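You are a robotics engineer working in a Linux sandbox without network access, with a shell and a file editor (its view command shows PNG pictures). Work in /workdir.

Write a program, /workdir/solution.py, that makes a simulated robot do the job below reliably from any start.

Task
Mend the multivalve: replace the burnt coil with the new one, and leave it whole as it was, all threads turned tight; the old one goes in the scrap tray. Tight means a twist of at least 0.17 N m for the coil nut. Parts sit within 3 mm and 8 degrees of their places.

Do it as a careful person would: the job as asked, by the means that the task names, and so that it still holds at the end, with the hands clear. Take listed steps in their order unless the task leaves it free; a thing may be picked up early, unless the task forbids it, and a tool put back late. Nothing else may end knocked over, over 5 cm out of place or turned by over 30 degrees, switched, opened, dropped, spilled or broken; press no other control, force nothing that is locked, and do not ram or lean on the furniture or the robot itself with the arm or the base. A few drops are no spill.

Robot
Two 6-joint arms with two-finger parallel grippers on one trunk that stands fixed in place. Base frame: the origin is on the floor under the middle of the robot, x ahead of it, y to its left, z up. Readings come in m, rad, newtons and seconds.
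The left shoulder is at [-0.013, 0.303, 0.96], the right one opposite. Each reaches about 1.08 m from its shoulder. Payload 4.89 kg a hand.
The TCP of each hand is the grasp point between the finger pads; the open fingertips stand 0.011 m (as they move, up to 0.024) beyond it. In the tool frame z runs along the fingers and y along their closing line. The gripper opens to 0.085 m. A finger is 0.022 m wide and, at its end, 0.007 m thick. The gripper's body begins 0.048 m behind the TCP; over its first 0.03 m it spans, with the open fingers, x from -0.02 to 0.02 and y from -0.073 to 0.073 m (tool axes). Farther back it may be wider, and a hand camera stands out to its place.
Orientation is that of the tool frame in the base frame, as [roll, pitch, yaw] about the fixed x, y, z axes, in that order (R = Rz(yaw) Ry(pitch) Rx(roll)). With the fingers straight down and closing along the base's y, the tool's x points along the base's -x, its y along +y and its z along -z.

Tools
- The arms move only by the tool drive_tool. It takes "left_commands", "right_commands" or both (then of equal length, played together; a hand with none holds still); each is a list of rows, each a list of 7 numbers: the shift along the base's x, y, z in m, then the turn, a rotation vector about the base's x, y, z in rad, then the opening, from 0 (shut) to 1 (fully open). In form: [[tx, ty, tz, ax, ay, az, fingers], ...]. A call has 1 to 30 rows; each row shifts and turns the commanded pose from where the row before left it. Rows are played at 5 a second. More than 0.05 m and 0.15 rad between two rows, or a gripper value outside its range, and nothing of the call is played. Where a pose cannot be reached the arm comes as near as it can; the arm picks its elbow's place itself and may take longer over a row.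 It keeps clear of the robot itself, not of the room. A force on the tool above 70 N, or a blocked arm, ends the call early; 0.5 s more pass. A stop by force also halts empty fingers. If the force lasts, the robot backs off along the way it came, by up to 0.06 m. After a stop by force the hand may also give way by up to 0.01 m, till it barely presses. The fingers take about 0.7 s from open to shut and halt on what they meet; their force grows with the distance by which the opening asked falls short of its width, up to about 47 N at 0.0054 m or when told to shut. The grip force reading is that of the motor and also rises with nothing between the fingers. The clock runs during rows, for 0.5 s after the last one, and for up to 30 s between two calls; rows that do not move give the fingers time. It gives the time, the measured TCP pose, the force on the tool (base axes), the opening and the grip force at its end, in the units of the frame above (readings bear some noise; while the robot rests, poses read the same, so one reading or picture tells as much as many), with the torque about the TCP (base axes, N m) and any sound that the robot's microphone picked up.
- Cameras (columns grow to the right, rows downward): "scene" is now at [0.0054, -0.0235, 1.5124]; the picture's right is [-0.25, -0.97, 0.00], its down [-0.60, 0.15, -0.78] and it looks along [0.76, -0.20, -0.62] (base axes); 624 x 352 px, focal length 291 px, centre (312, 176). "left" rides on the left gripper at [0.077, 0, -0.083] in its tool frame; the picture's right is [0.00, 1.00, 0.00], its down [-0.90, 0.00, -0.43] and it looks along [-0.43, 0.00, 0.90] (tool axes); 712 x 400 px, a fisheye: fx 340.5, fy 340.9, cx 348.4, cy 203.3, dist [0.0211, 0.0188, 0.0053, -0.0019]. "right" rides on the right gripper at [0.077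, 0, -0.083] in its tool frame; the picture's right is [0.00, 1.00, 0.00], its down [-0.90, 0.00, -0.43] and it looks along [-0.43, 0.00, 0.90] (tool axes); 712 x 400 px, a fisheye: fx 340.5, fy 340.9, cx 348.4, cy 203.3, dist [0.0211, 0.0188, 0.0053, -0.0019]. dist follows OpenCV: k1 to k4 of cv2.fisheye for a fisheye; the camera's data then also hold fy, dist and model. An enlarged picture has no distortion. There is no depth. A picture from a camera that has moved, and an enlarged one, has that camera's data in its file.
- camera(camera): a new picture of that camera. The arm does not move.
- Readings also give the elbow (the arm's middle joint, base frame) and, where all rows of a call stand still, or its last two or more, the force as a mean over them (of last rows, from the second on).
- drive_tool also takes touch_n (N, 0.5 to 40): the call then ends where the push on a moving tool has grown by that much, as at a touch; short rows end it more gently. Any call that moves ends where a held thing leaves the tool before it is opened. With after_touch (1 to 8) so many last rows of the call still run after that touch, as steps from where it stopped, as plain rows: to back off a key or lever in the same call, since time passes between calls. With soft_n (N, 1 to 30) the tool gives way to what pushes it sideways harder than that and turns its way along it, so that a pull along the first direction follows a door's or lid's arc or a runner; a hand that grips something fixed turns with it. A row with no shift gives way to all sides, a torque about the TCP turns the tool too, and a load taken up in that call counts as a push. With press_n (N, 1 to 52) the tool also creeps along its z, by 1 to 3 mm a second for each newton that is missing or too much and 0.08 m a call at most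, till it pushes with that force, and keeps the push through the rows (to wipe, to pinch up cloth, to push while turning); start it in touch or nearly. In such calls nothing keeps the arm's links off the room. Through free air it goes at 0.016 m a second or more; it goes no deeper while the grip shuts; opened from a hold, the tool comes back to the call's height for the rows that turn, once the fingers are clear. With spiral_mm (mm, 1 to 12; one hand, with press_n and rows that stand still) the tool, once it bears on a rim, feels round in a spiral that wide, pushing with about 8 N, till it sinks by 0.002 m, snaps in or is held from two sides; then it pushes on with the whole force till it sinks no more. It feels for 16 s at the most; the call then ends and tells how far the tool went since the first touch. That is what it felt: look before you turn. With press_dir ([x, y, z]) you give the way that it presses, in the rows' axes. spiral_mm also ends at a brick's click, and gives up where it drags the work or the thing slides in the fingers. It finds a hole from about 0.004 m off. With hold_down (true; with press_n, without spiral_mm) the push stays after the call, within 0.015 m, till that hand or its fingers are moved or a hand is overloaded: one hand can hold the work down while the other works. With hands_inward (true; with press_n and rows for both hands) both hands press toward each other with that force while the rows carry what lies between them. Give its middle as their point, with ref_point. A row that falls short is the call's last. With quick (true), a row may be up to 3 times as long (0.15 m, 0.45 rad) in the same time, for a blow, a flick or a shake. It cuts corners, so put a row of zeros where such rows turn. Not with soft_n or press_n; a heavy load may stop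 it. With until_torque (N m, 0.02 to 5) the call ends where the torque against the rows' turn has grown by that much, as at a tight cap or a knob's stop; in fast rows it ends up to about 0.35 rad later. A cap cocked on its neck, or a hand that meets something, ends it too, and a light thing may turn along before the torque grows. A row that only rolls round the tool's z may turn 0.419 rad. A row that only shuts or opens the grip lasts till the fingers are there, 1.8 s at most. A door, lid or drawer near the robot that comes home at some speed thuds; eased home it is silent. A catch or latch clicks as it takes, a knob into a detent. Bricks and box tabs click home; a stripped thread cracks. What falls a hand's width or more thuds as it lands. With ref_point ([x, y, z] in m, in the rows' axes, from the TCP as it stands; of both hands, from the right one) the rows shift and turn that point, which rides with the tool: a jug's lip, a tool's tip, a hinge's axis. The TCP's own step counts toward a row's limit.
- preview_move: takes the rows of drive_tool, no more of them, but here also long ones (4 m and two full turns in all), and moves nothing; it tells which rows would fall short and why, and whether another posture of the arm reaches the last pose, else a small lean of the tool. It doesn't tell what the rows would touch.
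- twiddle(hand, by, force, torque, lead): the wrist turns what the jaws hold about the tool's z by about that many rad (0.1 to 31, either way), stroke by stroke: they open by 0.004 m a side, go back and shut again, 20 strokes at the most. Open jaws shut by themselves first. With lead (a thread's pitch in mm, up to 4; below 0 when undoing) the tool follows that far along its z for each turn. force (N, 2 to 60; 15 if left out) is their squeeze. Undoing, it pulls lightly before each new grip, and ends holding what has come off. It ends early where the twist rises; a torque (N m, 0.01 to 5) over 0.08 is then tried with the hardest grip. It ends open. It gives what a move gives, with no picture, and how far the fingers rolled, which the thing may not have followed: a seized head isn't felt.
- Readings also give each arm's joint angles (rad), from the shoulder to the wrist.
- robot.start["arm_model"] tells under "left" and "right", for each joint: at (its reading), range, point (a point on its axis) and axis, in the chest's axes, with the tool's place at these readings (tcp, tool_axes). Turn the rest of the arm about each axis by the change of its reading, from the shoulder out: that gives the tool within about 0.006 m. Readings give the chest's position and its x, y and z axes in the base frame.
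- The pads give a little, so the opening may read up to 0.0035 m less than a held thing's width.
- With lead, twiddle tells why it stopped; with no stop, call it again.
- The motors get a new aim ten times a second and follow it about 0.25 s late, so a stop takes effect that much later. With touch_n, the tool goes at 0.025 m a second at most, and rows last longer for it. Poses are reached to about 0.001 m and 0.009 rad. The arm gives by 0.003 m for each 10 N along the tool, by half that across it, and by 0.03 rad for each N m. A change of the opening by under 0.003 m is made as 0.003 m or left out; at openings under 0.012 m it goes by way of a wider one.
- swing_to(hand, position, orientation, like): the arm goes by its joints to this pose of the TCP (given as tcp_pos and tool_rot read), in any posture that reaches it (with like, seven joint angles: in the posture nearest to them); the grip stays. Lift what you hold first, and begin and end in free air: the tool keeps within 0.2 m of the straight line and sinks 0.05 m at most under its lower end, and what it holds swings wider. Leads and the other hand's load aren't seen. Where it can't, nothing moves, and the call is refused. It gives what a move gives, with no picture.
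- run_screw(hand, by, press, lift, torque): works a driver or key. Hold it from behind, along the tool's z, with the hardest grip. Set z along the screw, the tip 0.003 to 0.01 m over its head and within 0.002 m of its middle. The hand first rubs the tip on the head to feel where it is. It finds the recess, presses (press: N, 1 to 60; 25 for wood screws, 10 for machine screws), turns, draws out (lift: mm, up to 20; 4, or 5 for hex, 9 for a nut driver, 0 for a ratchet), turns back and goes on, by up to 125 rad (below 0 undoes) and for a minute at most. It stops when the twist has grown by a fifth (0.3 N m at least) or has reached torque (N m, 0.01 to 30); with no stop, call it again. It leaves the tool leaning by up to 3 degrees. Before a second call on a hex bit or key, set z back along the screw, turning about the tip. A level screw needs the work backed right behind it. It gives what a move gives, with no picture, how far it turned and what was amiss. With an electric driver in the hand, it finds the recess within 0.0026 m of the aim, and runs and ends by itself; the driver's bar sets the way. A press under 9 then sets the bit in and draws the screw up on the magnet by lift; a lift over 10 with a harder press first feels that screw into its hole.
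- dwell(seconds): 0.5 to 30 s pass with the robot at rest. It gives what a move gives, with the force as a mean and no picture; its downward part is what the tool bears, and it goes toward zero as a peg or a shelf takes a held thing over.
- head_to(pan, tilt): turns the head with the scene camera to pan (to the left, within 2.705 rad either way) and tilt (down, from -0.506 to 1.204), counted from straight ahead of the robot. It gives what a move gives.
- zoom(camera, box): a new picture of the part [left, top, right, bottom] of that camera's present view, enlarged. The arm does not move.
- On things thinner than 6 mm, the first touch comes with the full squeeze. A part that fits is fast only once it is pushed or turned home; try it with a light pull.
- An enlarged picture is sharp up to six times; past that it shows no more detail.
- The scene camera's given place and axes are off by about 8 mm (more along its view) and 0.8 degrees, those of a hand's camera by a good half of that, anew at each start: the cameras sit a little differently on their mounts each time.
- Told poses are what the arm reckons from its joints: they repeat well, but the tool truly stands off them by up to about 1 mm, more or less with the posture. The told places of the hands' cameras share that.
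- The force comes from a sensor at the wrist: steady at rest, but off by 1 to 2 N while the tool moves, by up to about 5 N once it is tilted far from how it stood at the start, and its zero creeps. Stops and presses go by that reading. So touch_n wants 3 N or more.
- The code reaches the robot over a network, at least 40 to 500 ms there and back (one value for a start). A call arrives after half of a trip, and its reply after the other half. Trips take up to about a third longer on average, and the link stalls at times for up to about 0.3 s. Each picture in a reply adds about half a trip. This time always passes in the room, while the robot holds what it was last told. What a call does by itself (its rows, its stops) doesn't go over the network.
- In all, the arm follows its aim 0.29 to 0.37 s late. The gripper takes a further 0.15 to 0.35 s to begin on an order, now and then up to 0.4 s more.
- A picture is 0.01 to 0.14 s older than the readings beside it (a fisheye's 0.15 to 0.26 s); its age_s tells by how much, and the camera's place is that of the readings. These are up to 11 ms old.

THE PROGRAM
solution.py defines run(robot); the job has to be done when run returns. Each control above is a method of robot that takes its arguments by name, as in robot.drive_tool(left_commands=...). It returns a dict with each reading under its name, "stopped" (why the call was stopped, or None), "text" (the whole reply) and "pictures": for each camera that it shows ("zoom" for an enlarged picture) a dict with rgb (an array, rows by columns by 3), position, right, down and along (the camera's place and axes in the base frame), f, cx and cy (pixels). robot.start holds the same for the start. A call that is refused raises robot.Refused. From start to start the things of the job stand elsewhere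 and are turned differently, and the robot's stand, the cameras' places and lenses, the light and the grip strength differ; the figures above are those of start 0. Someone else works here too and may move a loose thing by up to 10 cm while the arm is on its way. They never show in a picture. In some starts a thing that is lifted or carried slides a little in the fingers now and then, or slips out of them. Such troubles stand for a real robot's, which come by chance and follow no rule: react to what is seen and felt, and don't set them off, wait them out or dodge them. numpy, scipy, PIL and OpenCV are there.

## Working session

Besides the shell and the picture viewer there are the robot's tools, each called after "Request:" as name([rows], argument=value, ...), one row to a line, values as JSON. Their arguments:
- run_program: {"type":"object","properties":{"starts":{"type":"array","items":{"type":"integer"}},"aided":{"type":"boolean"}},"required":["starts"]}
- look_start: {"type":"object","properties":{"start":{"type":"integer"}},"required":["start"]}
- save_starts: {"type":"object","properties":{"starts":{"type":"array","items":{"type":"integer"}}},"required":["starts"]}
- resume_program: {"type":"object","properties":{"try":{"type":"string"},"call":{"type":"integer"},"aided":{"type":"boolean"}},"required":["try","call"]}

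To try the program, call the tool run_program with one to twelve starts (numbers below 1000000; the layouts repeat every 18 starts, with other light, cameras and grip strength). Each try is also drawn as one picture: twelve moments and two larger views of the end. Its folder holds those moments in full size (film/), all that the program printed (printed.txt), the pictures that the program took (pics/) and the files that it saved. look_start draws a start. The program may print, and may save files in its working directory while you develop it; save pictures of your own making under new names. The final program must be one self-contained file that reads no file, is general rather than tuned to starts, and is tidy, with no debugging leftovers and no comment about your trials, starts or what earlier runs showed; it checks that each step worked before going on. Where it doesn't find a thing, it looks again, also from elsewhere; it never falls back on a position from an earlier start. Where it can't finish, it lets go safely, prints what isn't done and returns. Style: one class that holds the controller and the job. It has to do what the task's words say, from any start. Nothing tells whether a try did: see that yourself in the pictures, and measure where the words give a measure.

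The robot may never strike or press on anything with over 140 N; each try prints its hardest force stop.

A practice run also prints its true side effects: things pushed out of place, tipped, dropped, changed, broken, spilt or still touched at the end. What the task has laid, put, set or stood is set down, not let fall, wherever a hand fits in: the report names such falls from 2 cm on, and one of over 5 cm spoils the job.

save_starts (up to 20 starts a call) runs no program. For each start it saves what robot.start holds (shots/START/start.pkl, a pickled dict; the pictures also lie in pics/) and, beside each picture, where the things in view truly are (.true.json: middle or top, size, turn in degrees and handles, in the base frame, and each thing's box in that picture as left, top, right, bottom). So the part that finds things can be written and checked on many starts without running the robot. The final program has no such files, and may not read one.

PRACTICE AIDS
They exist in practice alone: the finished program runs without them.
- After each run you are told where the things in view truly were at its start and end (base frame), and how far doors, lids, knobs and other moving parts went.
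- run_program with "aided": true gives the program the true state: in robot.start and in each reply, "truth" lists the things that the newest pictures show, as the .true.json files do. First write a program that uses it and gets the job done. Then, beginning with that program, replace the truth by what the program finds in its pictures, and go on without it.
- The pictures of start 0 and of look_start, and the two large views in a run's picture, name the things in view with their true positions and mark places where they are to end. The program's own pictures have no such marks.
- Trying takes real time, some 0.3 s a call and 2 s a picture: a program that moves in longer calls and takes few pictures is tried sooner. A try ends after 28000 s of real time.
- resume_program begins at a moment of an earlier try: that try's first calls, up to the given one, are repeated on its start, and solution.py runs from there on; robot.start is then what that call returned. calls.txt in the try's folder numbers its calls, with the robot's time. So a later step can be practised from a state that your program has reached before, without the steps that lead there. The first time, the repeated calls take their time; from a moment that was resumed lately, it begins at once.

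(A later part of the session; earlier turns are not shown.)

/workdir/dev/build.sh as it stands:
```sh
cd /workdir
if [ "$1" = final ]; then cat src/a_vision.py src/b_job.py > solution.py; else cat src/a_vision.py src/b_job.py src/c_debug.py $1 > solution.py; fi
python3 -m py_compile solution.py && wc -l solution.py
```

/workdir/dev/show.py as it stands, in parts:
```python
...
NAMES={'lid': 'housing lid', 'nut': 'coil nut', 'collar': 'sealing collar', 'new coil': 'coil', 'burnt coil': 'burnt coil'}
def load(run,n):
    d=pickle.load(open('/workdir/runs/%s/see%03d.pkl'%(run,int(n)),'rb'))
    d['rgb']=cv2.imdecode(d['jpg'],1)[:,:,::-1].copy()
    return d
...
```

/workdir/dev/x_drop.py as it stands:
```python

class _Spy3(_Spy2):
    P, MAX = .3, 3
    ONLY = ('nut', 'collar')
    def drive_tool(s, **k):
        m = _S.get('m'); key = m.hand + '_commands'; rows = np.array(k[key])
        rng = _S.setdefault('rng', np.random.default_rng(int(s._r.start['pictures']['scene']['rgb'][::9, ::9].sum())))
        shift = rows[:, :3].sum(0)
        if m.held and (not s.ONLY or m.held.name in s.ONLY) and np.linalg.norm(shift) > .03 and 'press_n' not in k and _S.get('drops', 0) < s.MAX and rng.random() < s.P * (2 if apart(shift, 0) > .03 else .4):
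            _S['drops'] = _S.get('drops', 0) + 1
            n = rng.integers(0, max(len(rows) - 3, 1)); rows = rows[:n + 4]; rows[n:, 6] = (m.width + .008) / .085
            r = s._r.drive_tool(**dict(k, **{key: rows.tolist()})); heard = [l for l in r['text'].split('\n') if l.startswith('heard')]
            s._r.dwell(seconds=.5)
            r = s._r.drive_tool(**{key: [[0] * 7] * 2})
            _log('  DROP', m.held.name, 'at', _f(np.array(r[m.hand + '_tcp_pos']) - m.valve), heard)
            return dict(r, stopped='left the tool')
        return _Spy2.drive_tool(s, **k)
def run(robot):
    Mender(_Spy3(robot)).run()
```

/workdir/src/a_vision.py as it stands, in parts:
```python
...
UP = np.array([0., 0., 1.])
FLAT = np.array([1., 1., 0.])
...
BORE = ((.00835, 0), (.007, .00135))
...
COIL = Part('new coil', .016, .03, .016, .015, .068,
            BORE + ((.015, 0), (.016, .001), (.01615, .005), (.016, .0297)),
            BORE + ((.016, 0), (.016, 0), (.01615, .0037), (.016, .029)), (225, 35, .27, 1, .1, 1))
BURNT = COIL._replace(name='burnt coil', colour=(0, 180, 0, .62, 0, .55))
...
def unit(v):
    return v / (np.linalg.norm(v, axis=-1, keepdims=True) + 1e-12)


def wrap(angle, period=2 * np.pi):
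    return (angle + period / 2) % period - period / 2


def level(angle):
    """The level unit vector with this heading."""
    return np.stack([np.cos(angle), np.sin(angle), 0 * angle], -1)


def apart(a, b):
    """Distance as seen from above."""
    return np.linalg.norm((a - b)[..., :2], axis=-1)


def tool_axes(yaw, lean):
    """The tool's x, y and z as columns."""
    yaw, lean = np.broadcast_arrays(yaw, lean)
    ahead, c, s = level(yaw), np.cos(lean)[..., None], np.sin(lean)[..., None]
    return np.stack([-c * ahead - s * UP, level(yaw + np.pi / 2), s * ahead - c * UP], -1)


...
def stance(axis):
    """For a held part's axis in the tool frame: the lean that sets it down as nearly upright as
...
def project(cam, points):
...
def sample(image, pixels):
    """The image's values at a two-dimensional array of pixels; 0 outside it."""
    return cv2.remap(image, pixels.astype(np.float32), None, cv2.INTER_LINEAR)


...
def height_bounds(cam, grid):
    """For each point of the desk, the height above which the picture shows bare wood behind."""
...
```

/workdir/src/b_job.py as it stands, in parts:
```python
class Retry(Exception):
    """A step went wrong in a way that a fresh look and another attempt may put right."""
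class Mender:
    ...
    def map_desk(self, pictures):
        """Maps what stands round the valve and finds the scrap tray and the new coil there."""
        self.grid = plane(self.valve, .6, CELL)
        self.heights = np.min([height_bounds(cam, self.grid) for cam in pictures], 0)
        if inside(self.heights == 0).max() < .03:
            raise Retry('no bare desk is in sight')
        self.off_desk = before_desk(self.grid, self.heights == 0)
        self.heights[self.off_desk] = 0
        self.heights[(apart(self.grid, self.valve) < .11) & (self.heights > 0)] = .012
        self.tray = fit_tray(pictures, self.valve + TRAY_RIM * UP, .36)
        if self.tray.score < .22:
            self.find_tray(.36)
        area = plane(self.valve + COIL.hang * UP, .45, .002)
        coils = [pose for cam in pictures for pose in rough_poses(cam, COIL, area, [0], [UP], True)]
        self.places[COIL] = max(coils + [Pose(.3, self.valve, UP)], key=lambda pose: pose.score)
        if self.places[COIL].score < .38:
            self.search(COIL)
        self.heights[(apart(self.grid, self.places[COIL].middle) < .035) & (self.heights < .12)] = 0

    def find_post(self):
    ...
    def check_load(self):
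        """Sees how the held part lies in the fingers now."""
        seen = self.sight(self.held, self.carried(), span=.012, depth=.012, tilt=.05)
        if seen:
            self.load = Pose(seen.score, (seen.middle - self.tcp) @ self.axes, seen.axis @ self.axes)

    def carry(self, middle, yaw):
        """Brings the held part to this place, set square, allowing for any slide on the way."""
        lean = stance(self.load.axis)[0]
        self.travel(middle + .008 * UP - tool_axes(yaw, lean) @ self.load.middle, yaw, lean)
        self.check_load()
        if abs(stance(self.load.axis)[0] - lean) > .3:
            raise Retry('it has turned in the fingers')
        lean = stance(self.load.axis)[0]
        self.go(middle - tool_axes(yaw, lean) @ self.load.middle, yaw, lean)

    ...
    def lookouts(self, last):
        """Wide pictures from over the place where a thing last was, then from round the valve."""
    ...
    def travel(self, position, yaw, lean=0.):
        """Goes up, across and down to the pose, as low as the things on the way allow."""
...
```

View /tmp/b.png

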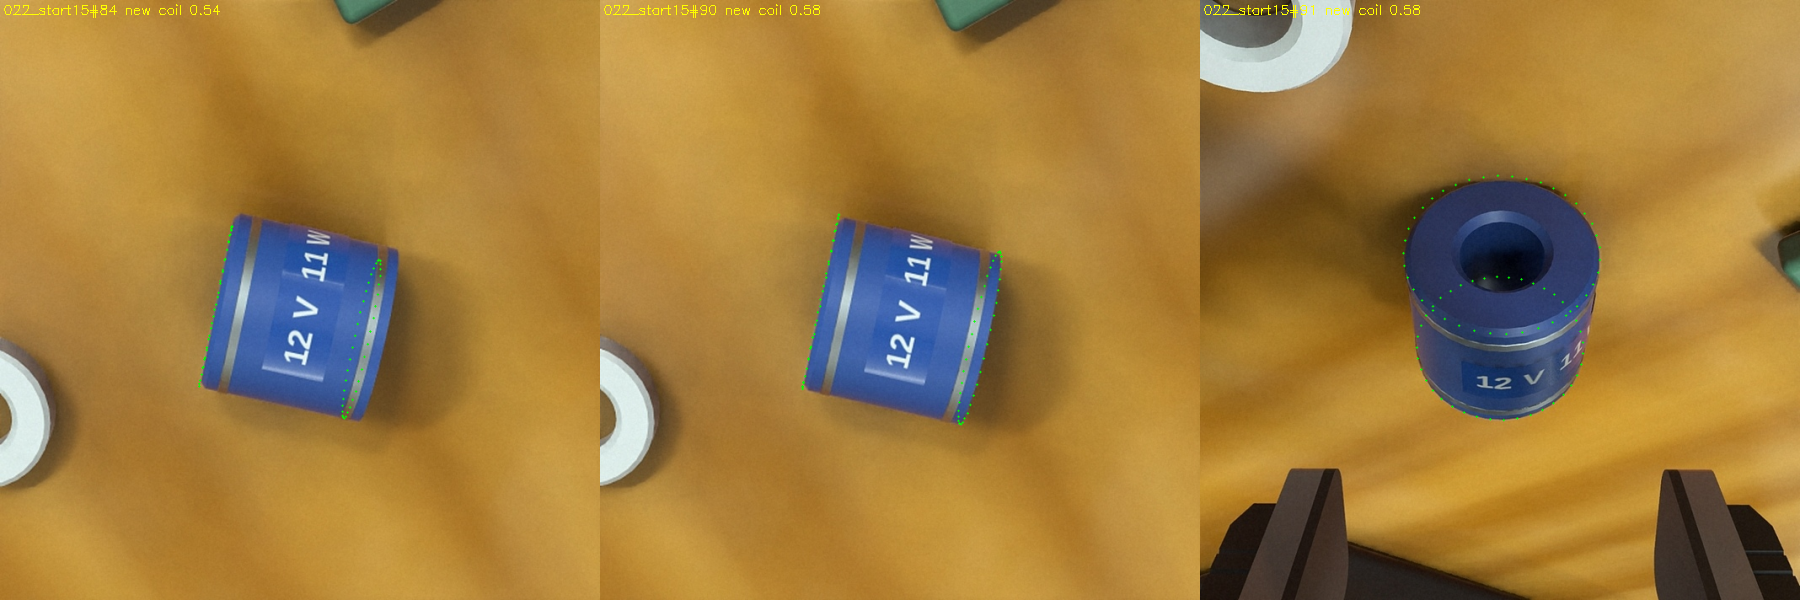

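```bash
cd /workdir && python3 - <<'E'
p='src/a_vision.py'; s=open(p).read()
s=s.replace("""            BORE + ((.015, 0), (.016, .001), (.01615, .005), (.016, .0297)),
            BORE + ((.016, 0), (.016, 0), (.01615, .0037), (.016, .029)), (225, 35, .27, 1, .1, 1))""",
"""            BORE + ((.015, 0), (.016, .001), (.01615, .005), (.01615, .026), (.016, .0297)),
            BORE + ((.016, 0), (.016, 0), (.01615, .0037), (.01615, .025), (.016, .029)),
            (225, 35, .27, 1, .1, 1))""")
open(p,'w').write(s)
p='src/b_job.py'; s=open(p).read()
s=s.replace("""        self.heights[(apart(self.grid, self.places[COIL].middle) < .035) & (self.heights < .12)] = 0
""","""        coil = self.places[COIL].middle
        self.heights = np.minimum(self.heights, height_bounds(next(self.lookouts(coil)), self.grid))
        self.heights[(apart(self.grid, coil) < .035) & (self.heights < .12)] = 0
""")
s=s.replace("""        lean = stance(self.load.axis)[0]
        self.travel(middle + .008 * UP - tool_axes(yaw, lean) @ self.load.middle, yaw, lean)
        self.check_load()
        if abs(stance(self.load.axis)[0] - lean) > .3:
            raise Retry('it has turned in the fingers')
        lean = stance(self.load.axis)[0]
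""","""        before, lean = self.load, stance(self.load.axis)[0]
        self.travel(middle + .008 * UP - tool_axes(yaw, lean) @ self.load.middle, yaw, lean)
        self.check_load()
        if abs(self.load.axis @ before.axis) < np.cos(.2):
            raise Retry('it has turned in the fingers')
        lean += wrap(stance(self.load.axis)[0] - lean, np.pi / 2)
""")
open(p,'w').write(s)
E
sed -i "s/P, MAX = .3, 3/P, MAX = .25, 3/; s/ONLY = ('nut', 'collar')/ONLY = ('new coil', 'burnt coil')/" dev/x_drop.py; sh dev/build.sh dev/x_drop.py;  grep -n -B12 -A3 'spot was not' runs/022_start2/log.txt | cut -c1-170 | head -40
```

```text
1250 solution.py
256-      468.1 n2 [0.0 0.0 0.0] at [737.6 107.8 783.3] [-0.245 0.593] F [1.5 -2.5 0.4] Mz 0.23 w 28.9 g 40 
257-      470.5 n7 [0.0 0.0 25.0] at [737.3 107.7 808.4] [-0.246 0.593] F [1.3 -2.8 -0.4] Mz 0.22 w 28.9 g 40 
258-      472.1 n2 [0.0 0.0 10.6] at [737.6 107.7 818.6] [-0.246 0.593] F [1.5 -2.4 -0.2] Mz 0.18 w 28.9 g 40 
259-      478.5 n27 [22.1 9.7 0.4] at [760.0 117.3 819.2] [1.339 -0.979] F [-1.2 -4.0 3.8] Mz 0.06 w 28.9 g 40 
260-    see#41 collar 0.38 [754.6 94.5 813.4] d [-0.1 -0.3 0.2] ax [-0.232 -0.973 0.003] ERR [0.6 -0.5 0.4] tilt 90 yaw 167.0 0.5s
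261-      480.9 n2 [-0.2 0.4 -8.5] at [758.7 117.8 810.2] [1.337 -0.972] F [-0.6 -4.1 4.2] Mz -0.02 w 28.9 g 40 
262-      482.3 n2 [1.1 -0.1 0.5] at [760.3 117.1 810.9] [1.338 -0.979] F [-0.7 -4.1 4.3] Mz 0.00 w 28.9 g 40 
263-LOWER  t=482
264-      STOP stopped in row 5 (left hand): the force on the too 
265-      485.7 n6 [0.0 0.0 -29.0] at [760.6 117.2 797.6] [1.339 -0.972] F [-0.7 -4.2 5.6] Mz -0.01 w 28.9 g 40 {'touch_n': 5}
266-  short 21.7
267-      487.3 n3 [0.0 0.0 35.0] at [760.4 117.4 831.7] [1.339 -0.976] F [-0.7 -4.1 4.0] Mz -0.02 w 28.9 g 40 
268:  !! park Retry('the spot was not free')
269-PARK collar t=487
270-    see#42 collar 0.37 [755.3 94.8 825.6] d [0.3 0.2 -0.2] ax [-0.233 -0.973 0.001] ERR [0.3 -1.2 -0.4] tilt 90 yaw 167.0 0.5s
271-  DROP collar at [-114.0 -82.3 151.1] []
```

Request:
run_program(starts=[15,4,5,6,10,14], aided=true)

```text
start 15: the program ran to its end; ended at 914 s after 471 calls; force stops 0; side effects: mv burnt was dropped, not set down; picture: runs/023_start15/film.png
truly, at the start (base frame, m): coil middle [0.969, 0.049, 0.779], turned 120.0 degrees; housing lid middle [0.827, 0.223, 0.866], turned -50.0 degrees; burnt coil middle [0.816, 0.236, 0.847], turned -50.0 degrees; scrap top [0.775, 0.426, 0.768], turned -47.0 degrees; next turn key middle [0.537, 0.479, 0.791], slid to -0.0 (shut 0.0, open 0.003); back turn key middle [0.507, 0.514, 0.791], slid to -0.0 (shut 0.0, open 0.003); turn call box middle [0.525, 0.492, 0.776], turned -50.0 degrees; bulb kit box middle [0.665, 0.621, 0.799], turned -45.0 degrees; oil filter box middle [0.575, 0.715, 0.814], turned -56.0 degrees
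truly, at the end (base frame, m): coil middle [0.816, 0.235, 0.847], turned -178.0 degrees; sealing collar middle [0.816, 0.235, 0.867], turned -53.0 degrees; coil nut middle [0.816, 0.236, 0.877], turned 129.0 degrees; housing lid middle [0.827, 0.223, 0.866], turned -50.0 degrees; burnt coil middle [0.802, 0.433, 0.784], turned 31.0 degrees; scrap top [0.777, 0.429, 0.768], turned -47.0 degrees; scrap tray middle [0.777, 0.429, 0.777], turned -47.0 degrees; duster middle [0.654, 0.307, 0.776], its own corners [[0.654, 0.373, 0.767], [0.643, 0.369, 0.773], [0.625, 0.372, 0.774], [0.65, 0.373, 0.785]], 29% lying open; multivalve middle [0.827, 0.223, 0.821], turned -50.0 degrees; bulb kit box middle [0.665, 0.621, 0.799], turned -45.0 degrees; till cash key middle [0.78, 0.696, 0.817], slid to -0.0 (shut 0.0, open 0.003); next turn key middle [0.537, 0.479, 0.791], slid to -0.0 (shut 0.0, open 0.003); leaflet middle [1.113, 0.434, 0.897], turned -49.0 degrees; till total key middle [0.817, 0.726, 0.817], slid to -0.0 (shut 0.0, open 0.003); turn call box middle [0.525, 0.492, 0.776], turned -50.0 degrees; back turn key middle [0.507, 0.514, 0.791], slid to -0.0 (shut 0.0, open 0.003)
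truly, parts that move: next turn key slides from 0 (shut) to 3 (open) mm: -0 at the start, -0 to -0 on the way, -0 at the end; back turn key slides from 0 (shut) to 3 (open) mm: -0 at the start, -0 to -0 on the way, -0 at the end; till cash key slides from 0 (shut) to 3 (open) mm: -0 at the start, -0 to -0 on the way, -0 at the end; till total key slides from 0 (shut) to 3 (open) mm: -0 at the start, -0 to -0 on the way, -0 at the end; till void key slides from 0 (shut) to 3 (open) mm: -0 at the start, -0 to -0 on the way, -0 at the end; till no sale key slides from 0 (shut) to 3 (open) mm: -0 at the start, -0 to -0 on the way, -0 at the end
Trying again to put the burnt coil in the scrap tray: the burnt coil slipped out of the fingers
Trying again to put the burnt coil in the scrap tray: the burnt coil slipped out of the fingers
The multivalve is mended.

start 4: the program ran to its end; ended at 977 s after 466 calls; force stops 0; side effects: none; picture: runs/023_start4/film.png
truly, at the start (base frame, m): coil middle [1.044, 0.145, 0.766], turned 101.0 degrees; sealing collar middle [0.805, 0.268, 0.853], turned -46.0 degrees; coil nut middle [0.805, 0.268, 0.865], turned 93.0 degrees; housing lid middle [0.816, 0.256, 0.853], turned -46.0 degrees; burnt coil middle [0.805, 0.268, 0.834], turned -46.0 degrees; scrap top [0.75, 0.455, 0.755], turned -43.0 degrees; next turn key middle [0.508, 0.49, 0.778], slid to -0.0 (shut 0.0, open 0.003); back turn key middle [0.476, 0.523, 0.778], slid to -0.0 (shut 0.0, open 0.003); turn call box middle [0.496, 0.503, 0.763], turned -46.0 degrees; coin middle [0.368, 0.625, 0.756], turned -136.0 degrees; bulb kit box middle [0.626, 0.642, 0.786], turned -41.0 degrees; duster middle [0.638, 0.327, 0.762], its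 own corners [[0.633, 0.393, 0.754], [0.623, 0.388, 0.759], [0.605, 0.39, 0.76], [0.629, 0.393, 0.772]], 29% lying open; coin middle [0.382, 0.65, 0.756], turned -136.0 degrees; coin middle [0.339, 0.63, 0.756], turned -136.0 degrees; oil filter box middle [0.529, 0.728, 0.801], turned -52.0 degrees; coin dish middle [0.357, 0.647, 0.76], turned -136.0 degrees
truly, at the end (base frame, m): coil middle [0.805, 0.268, 0.834], turned 70.0 degrees; sealing collar middle [0.805, 0.268, 0.853], turned -46.0 degrees; coil nut middle [0.805, 0.268, 0.864], turned 53.0 degrees; housing lid middle [0.816, 0.256, 0.853], turned -46.0 degrees; burnt coil middle [0.753, 0.458, 0.77], turned -30.0 degrees; scrap top [0.75, 0.455, 0.755], turned -43.0 degrees; scrap tray middle [0.75, 0.455, 0.763], turned -43.0 degrees; duster middle [0.638, 0.327, 0.762], its own corners [[0.633, 0.393, 0.754], [0.623, 0.388, 0.759], [0.605, 0.39, 0.76], [0.629, 0.393, 0.772]], 29% lying open; multivalve middle [0.816, 0.256, 0.808], turned -46.0 degrees; bulb kit box middle [0.626, 0.642, 0.786], turned -41.0 degrees; till cash key middle [0.735, 0.724, 0.804], slid to -0.0 (shut 0.0, open 0.003); next turn key middle [0.508, 0.49, 0.778], slid to -0.0 (shut 0.0, open 0.003); till total key middle [0.77, 0.758, 0.804], slid to -0.0 (shut 0.0, open 0.003); turn call box middle [0.496, 0.503, 0.763], turned -46.0 degrees; leaflet middle [1.096, 0.502, 0.883], turned -61.0 degrees; back turn key middle [0.476, 0.523, 0.778], slid to -0.0 (shut 0.0, open 0.003)
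truly, parts that move: next turn key slides from 0 (shut) to 3 (open) mm: -0 at the start, -0 to -0 on the way, -0 at the end; back turn key slides from 0 (shut) to 3 (open) mm: -0 at the start, -0 to -0 on the way, -0 at the end; till cash key slides from 0 (shut) to 3 (open) mm: -0 at the start, -0 to -0 on the way, -0 at the end; till total key slides from 0 (shut) to 3 (open) mm: -0 at the start, -0 to -0 on the way, -0 at the end; till void key slides from 0 (shut) to 3 (open) mm: -0 at the start, -0 to -0 on the way, -0 at the end; till no sale key slides from 0 (shut) to 3 (open) mm: -0 at the start, -0 to -0 on the way, -0 at the end
Trying again to fit the new coil: the new coil slipped out of the fingers
Trying again to fit the new coil: the new coil slipped out of the fingers
Trying again to fit the new coil: the new coil slipped out of the fingers
The multivalve is mended.

start 5: the program ran to its end; ended at 822 s after 366 calls; force stops 0; side effects: none; picture: runs/023_start5/film.png
truly, at the start (base frame, m): coil middle [0.85, 0.163, 0.784], turned 40.0 degrees; sealing collar middle [0.753, 0.386, 0.872], turned -48.0 degrees; coil nut middle [0.753, 0.386, 0.884], turned 99.0 degrees; housing lid middle [0.765, 0.373, 0.871], turned -48.0 degrees; burnt coil middle [0.753, 0.386, 0.852], turned -48.0 degrees; scrap top [0.705, 0.575, 0.773], turned -45.0 degrees; next turn key middle [0.465, 0.617, 0.796], slid to -0.0 (shut 0.0, open 0.003); back turn key middle [0.434, 0.652, 0.796], slid to -0.0 (shut 0.0, open 0.003); turn call box middle [0.453, 0.631, 0.781], turned -48.0 degrees; duster middle [0.589, 0.45, 0.781], its own corners [[0.586, 0.516, 0.772], [0.576, 0.512, 0.778], [0.558, 0.515, 0.779], [0.582, 0.517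, 0.79]], 29% lying open; bulb kit box middle [0.588, 0.765, 0.814], turned -135.0 degrees; scrap tray middle [0.705, 0.575, 0.782], turned -45.0 degrees
truly, at the end (base frame, m): coil middle [0.753, 0.385, 0.852], turned 56.0 degrees; sealing collar middle [0.753, 0.386, 0.872], turned -50.0 degrees; coil nut middle [0.753, 0.386, 0.882], turned 61.0 degrees; housing lid middle [0.765, 0.373, 0.871], turned -47.0 degrees; burnt coil middle [0.702, 0.577, 0.788], turned -66.0 degrees; scrap top [0.704, 0.576, 0.773], turned -45.0 degrees; scrap tray middle [0.704, 0.576, 0.782], turned -45.0 degrees; bulb kit box middle [0.588, 0.765, 0.814], turned -135.0 degrees; duster middle [0.589, 0.45, 0.781], its own corners [[0.586, 0.516, 0.772], [0.576, 0.512, 0.778], [0.558, 0.515, 0.779], [0.582, 0.517, 0.79]], 29% lying open; multivalve middle [0.765, 0.373, 0.826], turned -48.0 degrees; till cash key middle [0.7, 0.844, 0.822], slid to -0.0 (shut 0.0, open 0.003); next turn key middle [0.465, 0.617, 0.796], slid to -0.0 (shut 0.0, open 0.003); leaflet middle [1.005, 0.682, 0.902], turned -47.0 degrees; till total key middle [0.735, 0.876, 0.822], slid to -0.0 (shut 0.0, open 0.003); turn call box middle [0.453, 0.631, 0.781], turned -48.0 degrees; back turn key middle [0.434, 0.652, 0.796], slid to -0.0 (shut 0.0, open 0.003)
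truly, parts that move: next turn key slides from 0 (shut) to 3 (open) mm: -0 at the start, -0 to -0 on the way, -0 at the end; back turn key slides from 0 (shut) to 3 (open) mm: -0 at the start, -0 to -0 on the way, -0 at the end; till cash key slides from 0 (shut) to 3 (open) mm: -0 at the start, -0 to -0 on the way, -0 at the end; till total key slides from 0 (shut) to 3 (open) mm: -0 at the start, -0 to -0 on the way, -0 at the end; till void key slides from 0 (shut) to 3 (open) mm: -0 at the start, -0 to -0 on the way, -0 at the end
Trying again to put the burnt coil in the scrap tray: the burnt coil slipped out of the fingers
The multivalve is mended.

start 6: the program ran to its end; ended at 906 s after 448 calls; force stops 0; side effects: none; picture: runs/023_start6/film.png
truly, at the start (base frame, m): coil middle [0.941, 0.068, 0.768], turned -112.0 degrees; sealing collar middle [0.881, 0.292, 0.855], turned -41.0 degrees; coil nut middle [0.881, 0.292, 0.867], turned 68.0 degrees; housing lid middle [0.894, 0.281, 0.855], turned -41.0 degrees; burnt coil middle [0.881, 0.292, 0.836], turned -41.0 degrees; scrap top [0.81, 0.474, 0.757], turned -38.0 degrees; back turn key middle [0.532, 0.518, 0.78], slid to -0.0 (shut 0.0, open 0.003); next turn key middle [0.566, 0.487, 0.78], slid to -0.0 (shut 0.0, open 0.003); turn call box middle [0.553, 0.499, 0.765], turned -41.0 degrees; coin middle [0.415, 0.609, 0.758], turned -131.0 degrees; coin middle [0.386, 0.612, 0.758], turned -131.0 degrees; coin dish middle [0.402, 0.631, 0.762], turned -131.0 degrees; coin middle [0.427, 0.636, 0.758], turned -131.0 degrees
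truly, at the end (base frame, m): coil middle [0.881, 0.292, 0.836], turned 46.0 degrees; sealing collar middle [0.881, 0.292, 0.855], turned -67.0 degrees; coil nut middle [0.881, 0.292, 0.866], turned 6.0 degrees; housing lid middle [0.893, 0.281, 0.855], turned -40.0 degrees; burnt coil middle [0.811, 0.474, 0.772], turned 4.0 degrees; scrap top [0.81, 0.474, 0.757], turned -38.0 degrees; scrap tray middle [0.81, 0.474, 0.765], turned -38.0 degrees; duster middle [0.709, 0.336, 0.764], its own corners [[0.699, 0.402, 0.756], [0.689, 0.396, 0.761], [0.671, 0.397, 0.762], [0.695, 0.402, 0.774]], 29% lying open; multivalve middle [0.893, 0.281, 0.81], turned -41.0 degrees; bulb kit box middle [0.67, 0.649, 0.788], turned -36.0 degrees; leaflet middle [1.11, 0.558, 0.885], turned -45.0 degrees; till cash key middle [0.772, 0.741, 0.806], slid to -0.0 (shut 0.0, open 0.003); next turn key middle [0.566, 0.487, 0.78], slid to -0.0 (shut 0.0, open 0.003); till total key middle [0.803, 0.777, 0.806], slid to -0.0 (shut 0.0, open 0.003); turn call box middle [0.553, 0.499, 0.765], turned -41.0 degrees; back turn key middle [0.532, 0.518, 0.78], slid to -0.0 (shut 0.0, open 0.003)
truly, parts that move: back turn key slides from 0 (shut) to 3 (open) mm: -0 at the start, -0 to -0 on the way, -0 at the end; next turn key slides from 0 (shut) to 3 (open) mm: -0 at the start, -0 to -0 on the way, -0 at the end; till cash key slides from 0 (shut) to 3 (open) mm: -0 at the start, -0 to -0 on the way, -0 at the end; till total key slides from 0 (shut) to 3 (open) mm: -0 at the start, -0 to -0 on the way, -0 at the end; till void key slides from 0 (shut) to 3 (open) mm: -0 at the start, -0 to -0 on the way, -0 at the end
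Trying again to put the burnt coil in the scrap tray: the burnt coil slipped out of the fingers
Trying again to fit the new coil: the new coil slipped out of the fingers
Trying again to fit the new coil: the new coil slipped out of the fingers
The multivalve is mended.

start 10: the program ran to its end; ended at 1094 s after 496 calls; force stops 0; side effects: none; picture: runs/023_start10/film.png
truly, at the start (base frame, m): coil middle [0.915, 0.285, 0.779], turned 77.0 degrees; sealing collar middle [0.747, 0.333, 0.867], turned -47.0 degrees; coil nut middle [0.747, 0.333, 0.878], turned 178.0 degrees; housing lid middle [0.759, 0.321, 0.866], turned -47.0 degrees; burnt coil middle [0.747, 0.333, 0.847], turned -47.0 degrees; scrap top [0.695, 0.521, 0.768], turned -44.0 degrees; back turn key middle [0.424, 0.593, 0.791], slid to -0.0 (shut 0.0, open 0.003); next turn key middle [0.455, 0.56, 0.791], slid to -0.0 (shut 0.0, open 0.003); turn call box middle [0.443, 0.573, 0.776], turned -47.0 degrees; bulb kit box middle [0.575, 0.709, 0.799], turned -42.0 degrees; oil filter box middle [0.479, 0.798, 0.814], turned -53.0 degrees; coin middle [0.317, 0.697, 0.769], turned -137.0 degrees; coin middle [0.331, 0.723, 0.769], turned -137.0 degrees
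truly, at the end (base frame, m): coil middle [0.747, 0.333, 0.847], turned 80.0 degrees; sealing collar middle [0.747, 0.334, 0.867], turned -47.0 degrees; coil nut middle [0.747, 0.333, 0.877], turned 71.0 degrees; housing lid middle [0.759, 0.321, 0.866], turned -47.0 degrees; burnt coil middle [0.691, 0.519, 0.783], turned -115.0 degrees; scrap top [0.695, 0.521, 0.768], turned -44.0 degrees; scrap tray middle [0.695, 0.521, 0.777], turned -44.0 degrees; duster middle [0.581, 0.395, 0.776], its own corners [[0.578, 0.461, 0.767], [0.568, 0.456, 0.773], [0.549, 0.459, 0.774], [0.574, 0.461, 0.785]], 29% lying open; multivalve middle [0.759, 0.321, 0.821], turned -47.0 degrees; bulb kit box middle [0.575, 0.709, 0.799], turned -42.0 degrees; till cash key middle [0.686, 0.79, 0.817], slid to -0.0 (shut 0.0, open 0.003); next turn key middle [0.455, 0.56, 0.791], slid to -0.0 (shut 0.0, open 0.003); till total key middle [0.721, 0.823, 0.817], slid to -0.0 (shut 0.0, open 0.003); turn call box middle [0.443, 0.573, 0.776], turned -47.0 degrees; back turn key middle [0.424, 0.593, 0.791], slid to -0.0 (shut 0.0, open 0.003); leaflet middle [1.028, 0.637, 0.897], turned -46.0 degrees
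truly, parts that move: back turn key slides from 0 (shut) to 3 (open) mm: -0 at the start, -0 to -0 on the way, -0 at the end; next turn key slides from 0 (shut) to 3 (open) mm: -0 at the start, -0 to -0 on the way, -0 at the end; till cash key slides from 0 (shut) to 3 (open) mm: -0 at the start, -0 to -0 on the way, -0 at the end; till total key slides from 0 (shut) to 3 (open) mm: -0 at the start, -0 to -0 on the way, -0 at the end; till void key slides from 0 (shut) to 3 (open) mm: -0 at the start, -0 to -0 on the way, -0 at the end; till no sale key slides from 0 (shut) to 3 (open) mm: -0 at the start, -0 to -0 on the way, -0 at the end
Trying again to take the nut off: the nut slipped out of the fingers
Trying again to put the burnt coil in the scrap tray: the burnt coil slipped out of the fingers
The multivalve is mended.

start 14: the program ran to its end; ended at 887 s after 475 calls; force stops 0; side effects: none; picture: runs/023_start14/film.png
truly, at the start (base frame, m): coil middle [0.913, 0.142, 0.784], turned -142.0 degrees; sealing collar middle [0.865, 0.309, 0.871], turned -40.0 degrees; coil nut middle [0.865, 0.309, 0.882], turned -40.0 degrees; housing lid middle [0.878, 0.298, 0.871], turned -40.0 degrees; burnt coil middle [0.865, 0.309, 0.852], turned -40.0 degrees; scrap top [0.789, 0.488, 0.773], turned -37.0 degrees; back turn key middle [0.51, 0.525, 0.796], slid to -0.0 (shut 0.0, open 0.003); next turn key middle [0.546, 0.496, 0.796], slid to -0.0 (shut 0.0, open 0.003); turn call box middle [0.532, 0.507, 0.781], turned -40.0 degrees; bulb kit box middle [0.646, 0.66, 0.814], turned 54.0 degrees; coin middle [0.391, 0.614, 0.774], turned -130.0 degrees; coin middle [0.402, 0.641, 0.774], turned -130.0 degrees; oil filter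 box middle [0.539, 0.735, 0.819], turned -46.0 degrees; coin middle [0.362, 0.616, 0.774], turned -130.0 degrees; coin dish middle [0.378, 0.635, 0.778], turned -130.0 degrees; duster middle [0.692, 0.348, 0.781], its own corners [[0.68, 0.413, 0.772], [0.671, 0.408, 0.777], [0.652, 0.408, 0.778], [0.677, 0.413, 0.79]], 29% lying open
truly, at the end (base frame, m): coil middle [0.865, 0.309, 0.852], turned -63.0 degrees; sealing collar middle [0.864, 0.309, 0.871], turned -40.0 degrees; coil nut middle [0.865, 0.309, 0.882], turned 134.0 degrees; housing lid middle [0.878, 0.298, 0.871], turned -39.0 degrees; burnt coil middle [0.79, 0.488, 0.788], turned -22.0 degrees; scrap top [0.789, 0.488, 0.773], turned -37.0 degrees; scrap tray middle [0.789, 0.488, 0.781], turned -37.0 degrees; duster middle [0.692, 0.348, 0.781], its own corners [[0.68, 0.413, 0.772], [0.671, 0.408, 0.777], [0.652, 0.408, 0.778], [0.677, 0.413, 0.79]], 29% lying open; multivalve middle [0.878, 0.298, 0.826], turned -40.0 degrees; bulb kit box middle [0.646, 0.66, 0.814], turned 54.0 degrees; till cash key middle [0.745, 0.754, 0.822], slid to -0.0 (shut 0.0, open 0.003); next turn key middle [0.546, 0.496, 0.796], slid to -0.0 (shut 0.0, open 0.003); till total key middle [0.775, 0.791, 0.822], slid to -0.0 (shut 0.0, open 0.003); turn call box middle [0.532, 0.507, 0.781], turned -40.0 degrees; leaflet middle [1.106, 0.645, 0.902], turned -28.0 degrees; back turn key middle [0.51, 0.525, 0.796], slid to -0.0 (shut 0.0, open 0.003)
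truly, parts that move: back turn key slides from 0 (shut) to 3 (open) mm: -0 at the start, -0 to -0 on the way, -0 at the end; next turn key slides from 0 (shut) to 3 (open) mm: -0 at the start, -0 to -0 on the way, -0 at the end; till cash key slides from 0 (shut) to 3 (open) mm: -0 at the start, -0 to -0 on the way, -0 at the end; till total key slides from 0 (shut) to 3 (open) mm: -0 at the start, -0 to -0 on the way, -0 at the end; till void key slides from 0 (shut) to 3 (open) mm: -0 at the start, -0 to -0 on the way, -0 at the end; till no sale key slides from 0 (shut) to 3 (open) mm: -0 at the start, -0 to -0 on the way, -0 at the end
Trying again to fit the new coil: the new coil slipped out of the fingers
Trying again to fit the new coil: the new coil slipped out of the fingers
The multivalve is mended.
```

```bash
cd /workdir && cat > dev/t22.py <<'E'
import sys,glob; sys.path.insert(0,'dev')
from show import *
rows={'new coil':[],'burnt coil':[]}
for f in sorted(sum([glob.glob('runs/%s_*/see*.pkl'%g) for g in ('018','019')],[])):
    d=pickle.load(open(f,'rb'))
    if 'coil' not in d['part'] or not d.get('fit') or d['fit'][0]<.4 or d['span']!=.025: continue
    t=d['truth'].get(NAMES[d['part']])
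    if not t or t['tilt']>3: continue
    d=load(f.split('/')[1],f[-7:-4]); m=d['fit'][1]
    a=np.radians(t['yaw']+np.arange(-180,180,.4)); n=level(a)
    P=m+.016*n[None]+np.linspace(.015,-.015,60)[:,None,None]*UP
    im=sample(d['rgb'],project(d,P)); vis=(unit((d['position']-P[0])*FLAT)*n).sum(1)>.1
    rows[d['part']].append(im*vis[None,:,None])
im=np.hstack([np.vstack(rows['new coil'][:16]),np.clip(np.vstack(rows['burnt coil'][:16])*2.,0,255).astype(np.uint8)])
cv2.imwrite('/tmp/a.png',im[:,:,::-1])
E
python3 dev/t22.py
```

```text
(no output)
```

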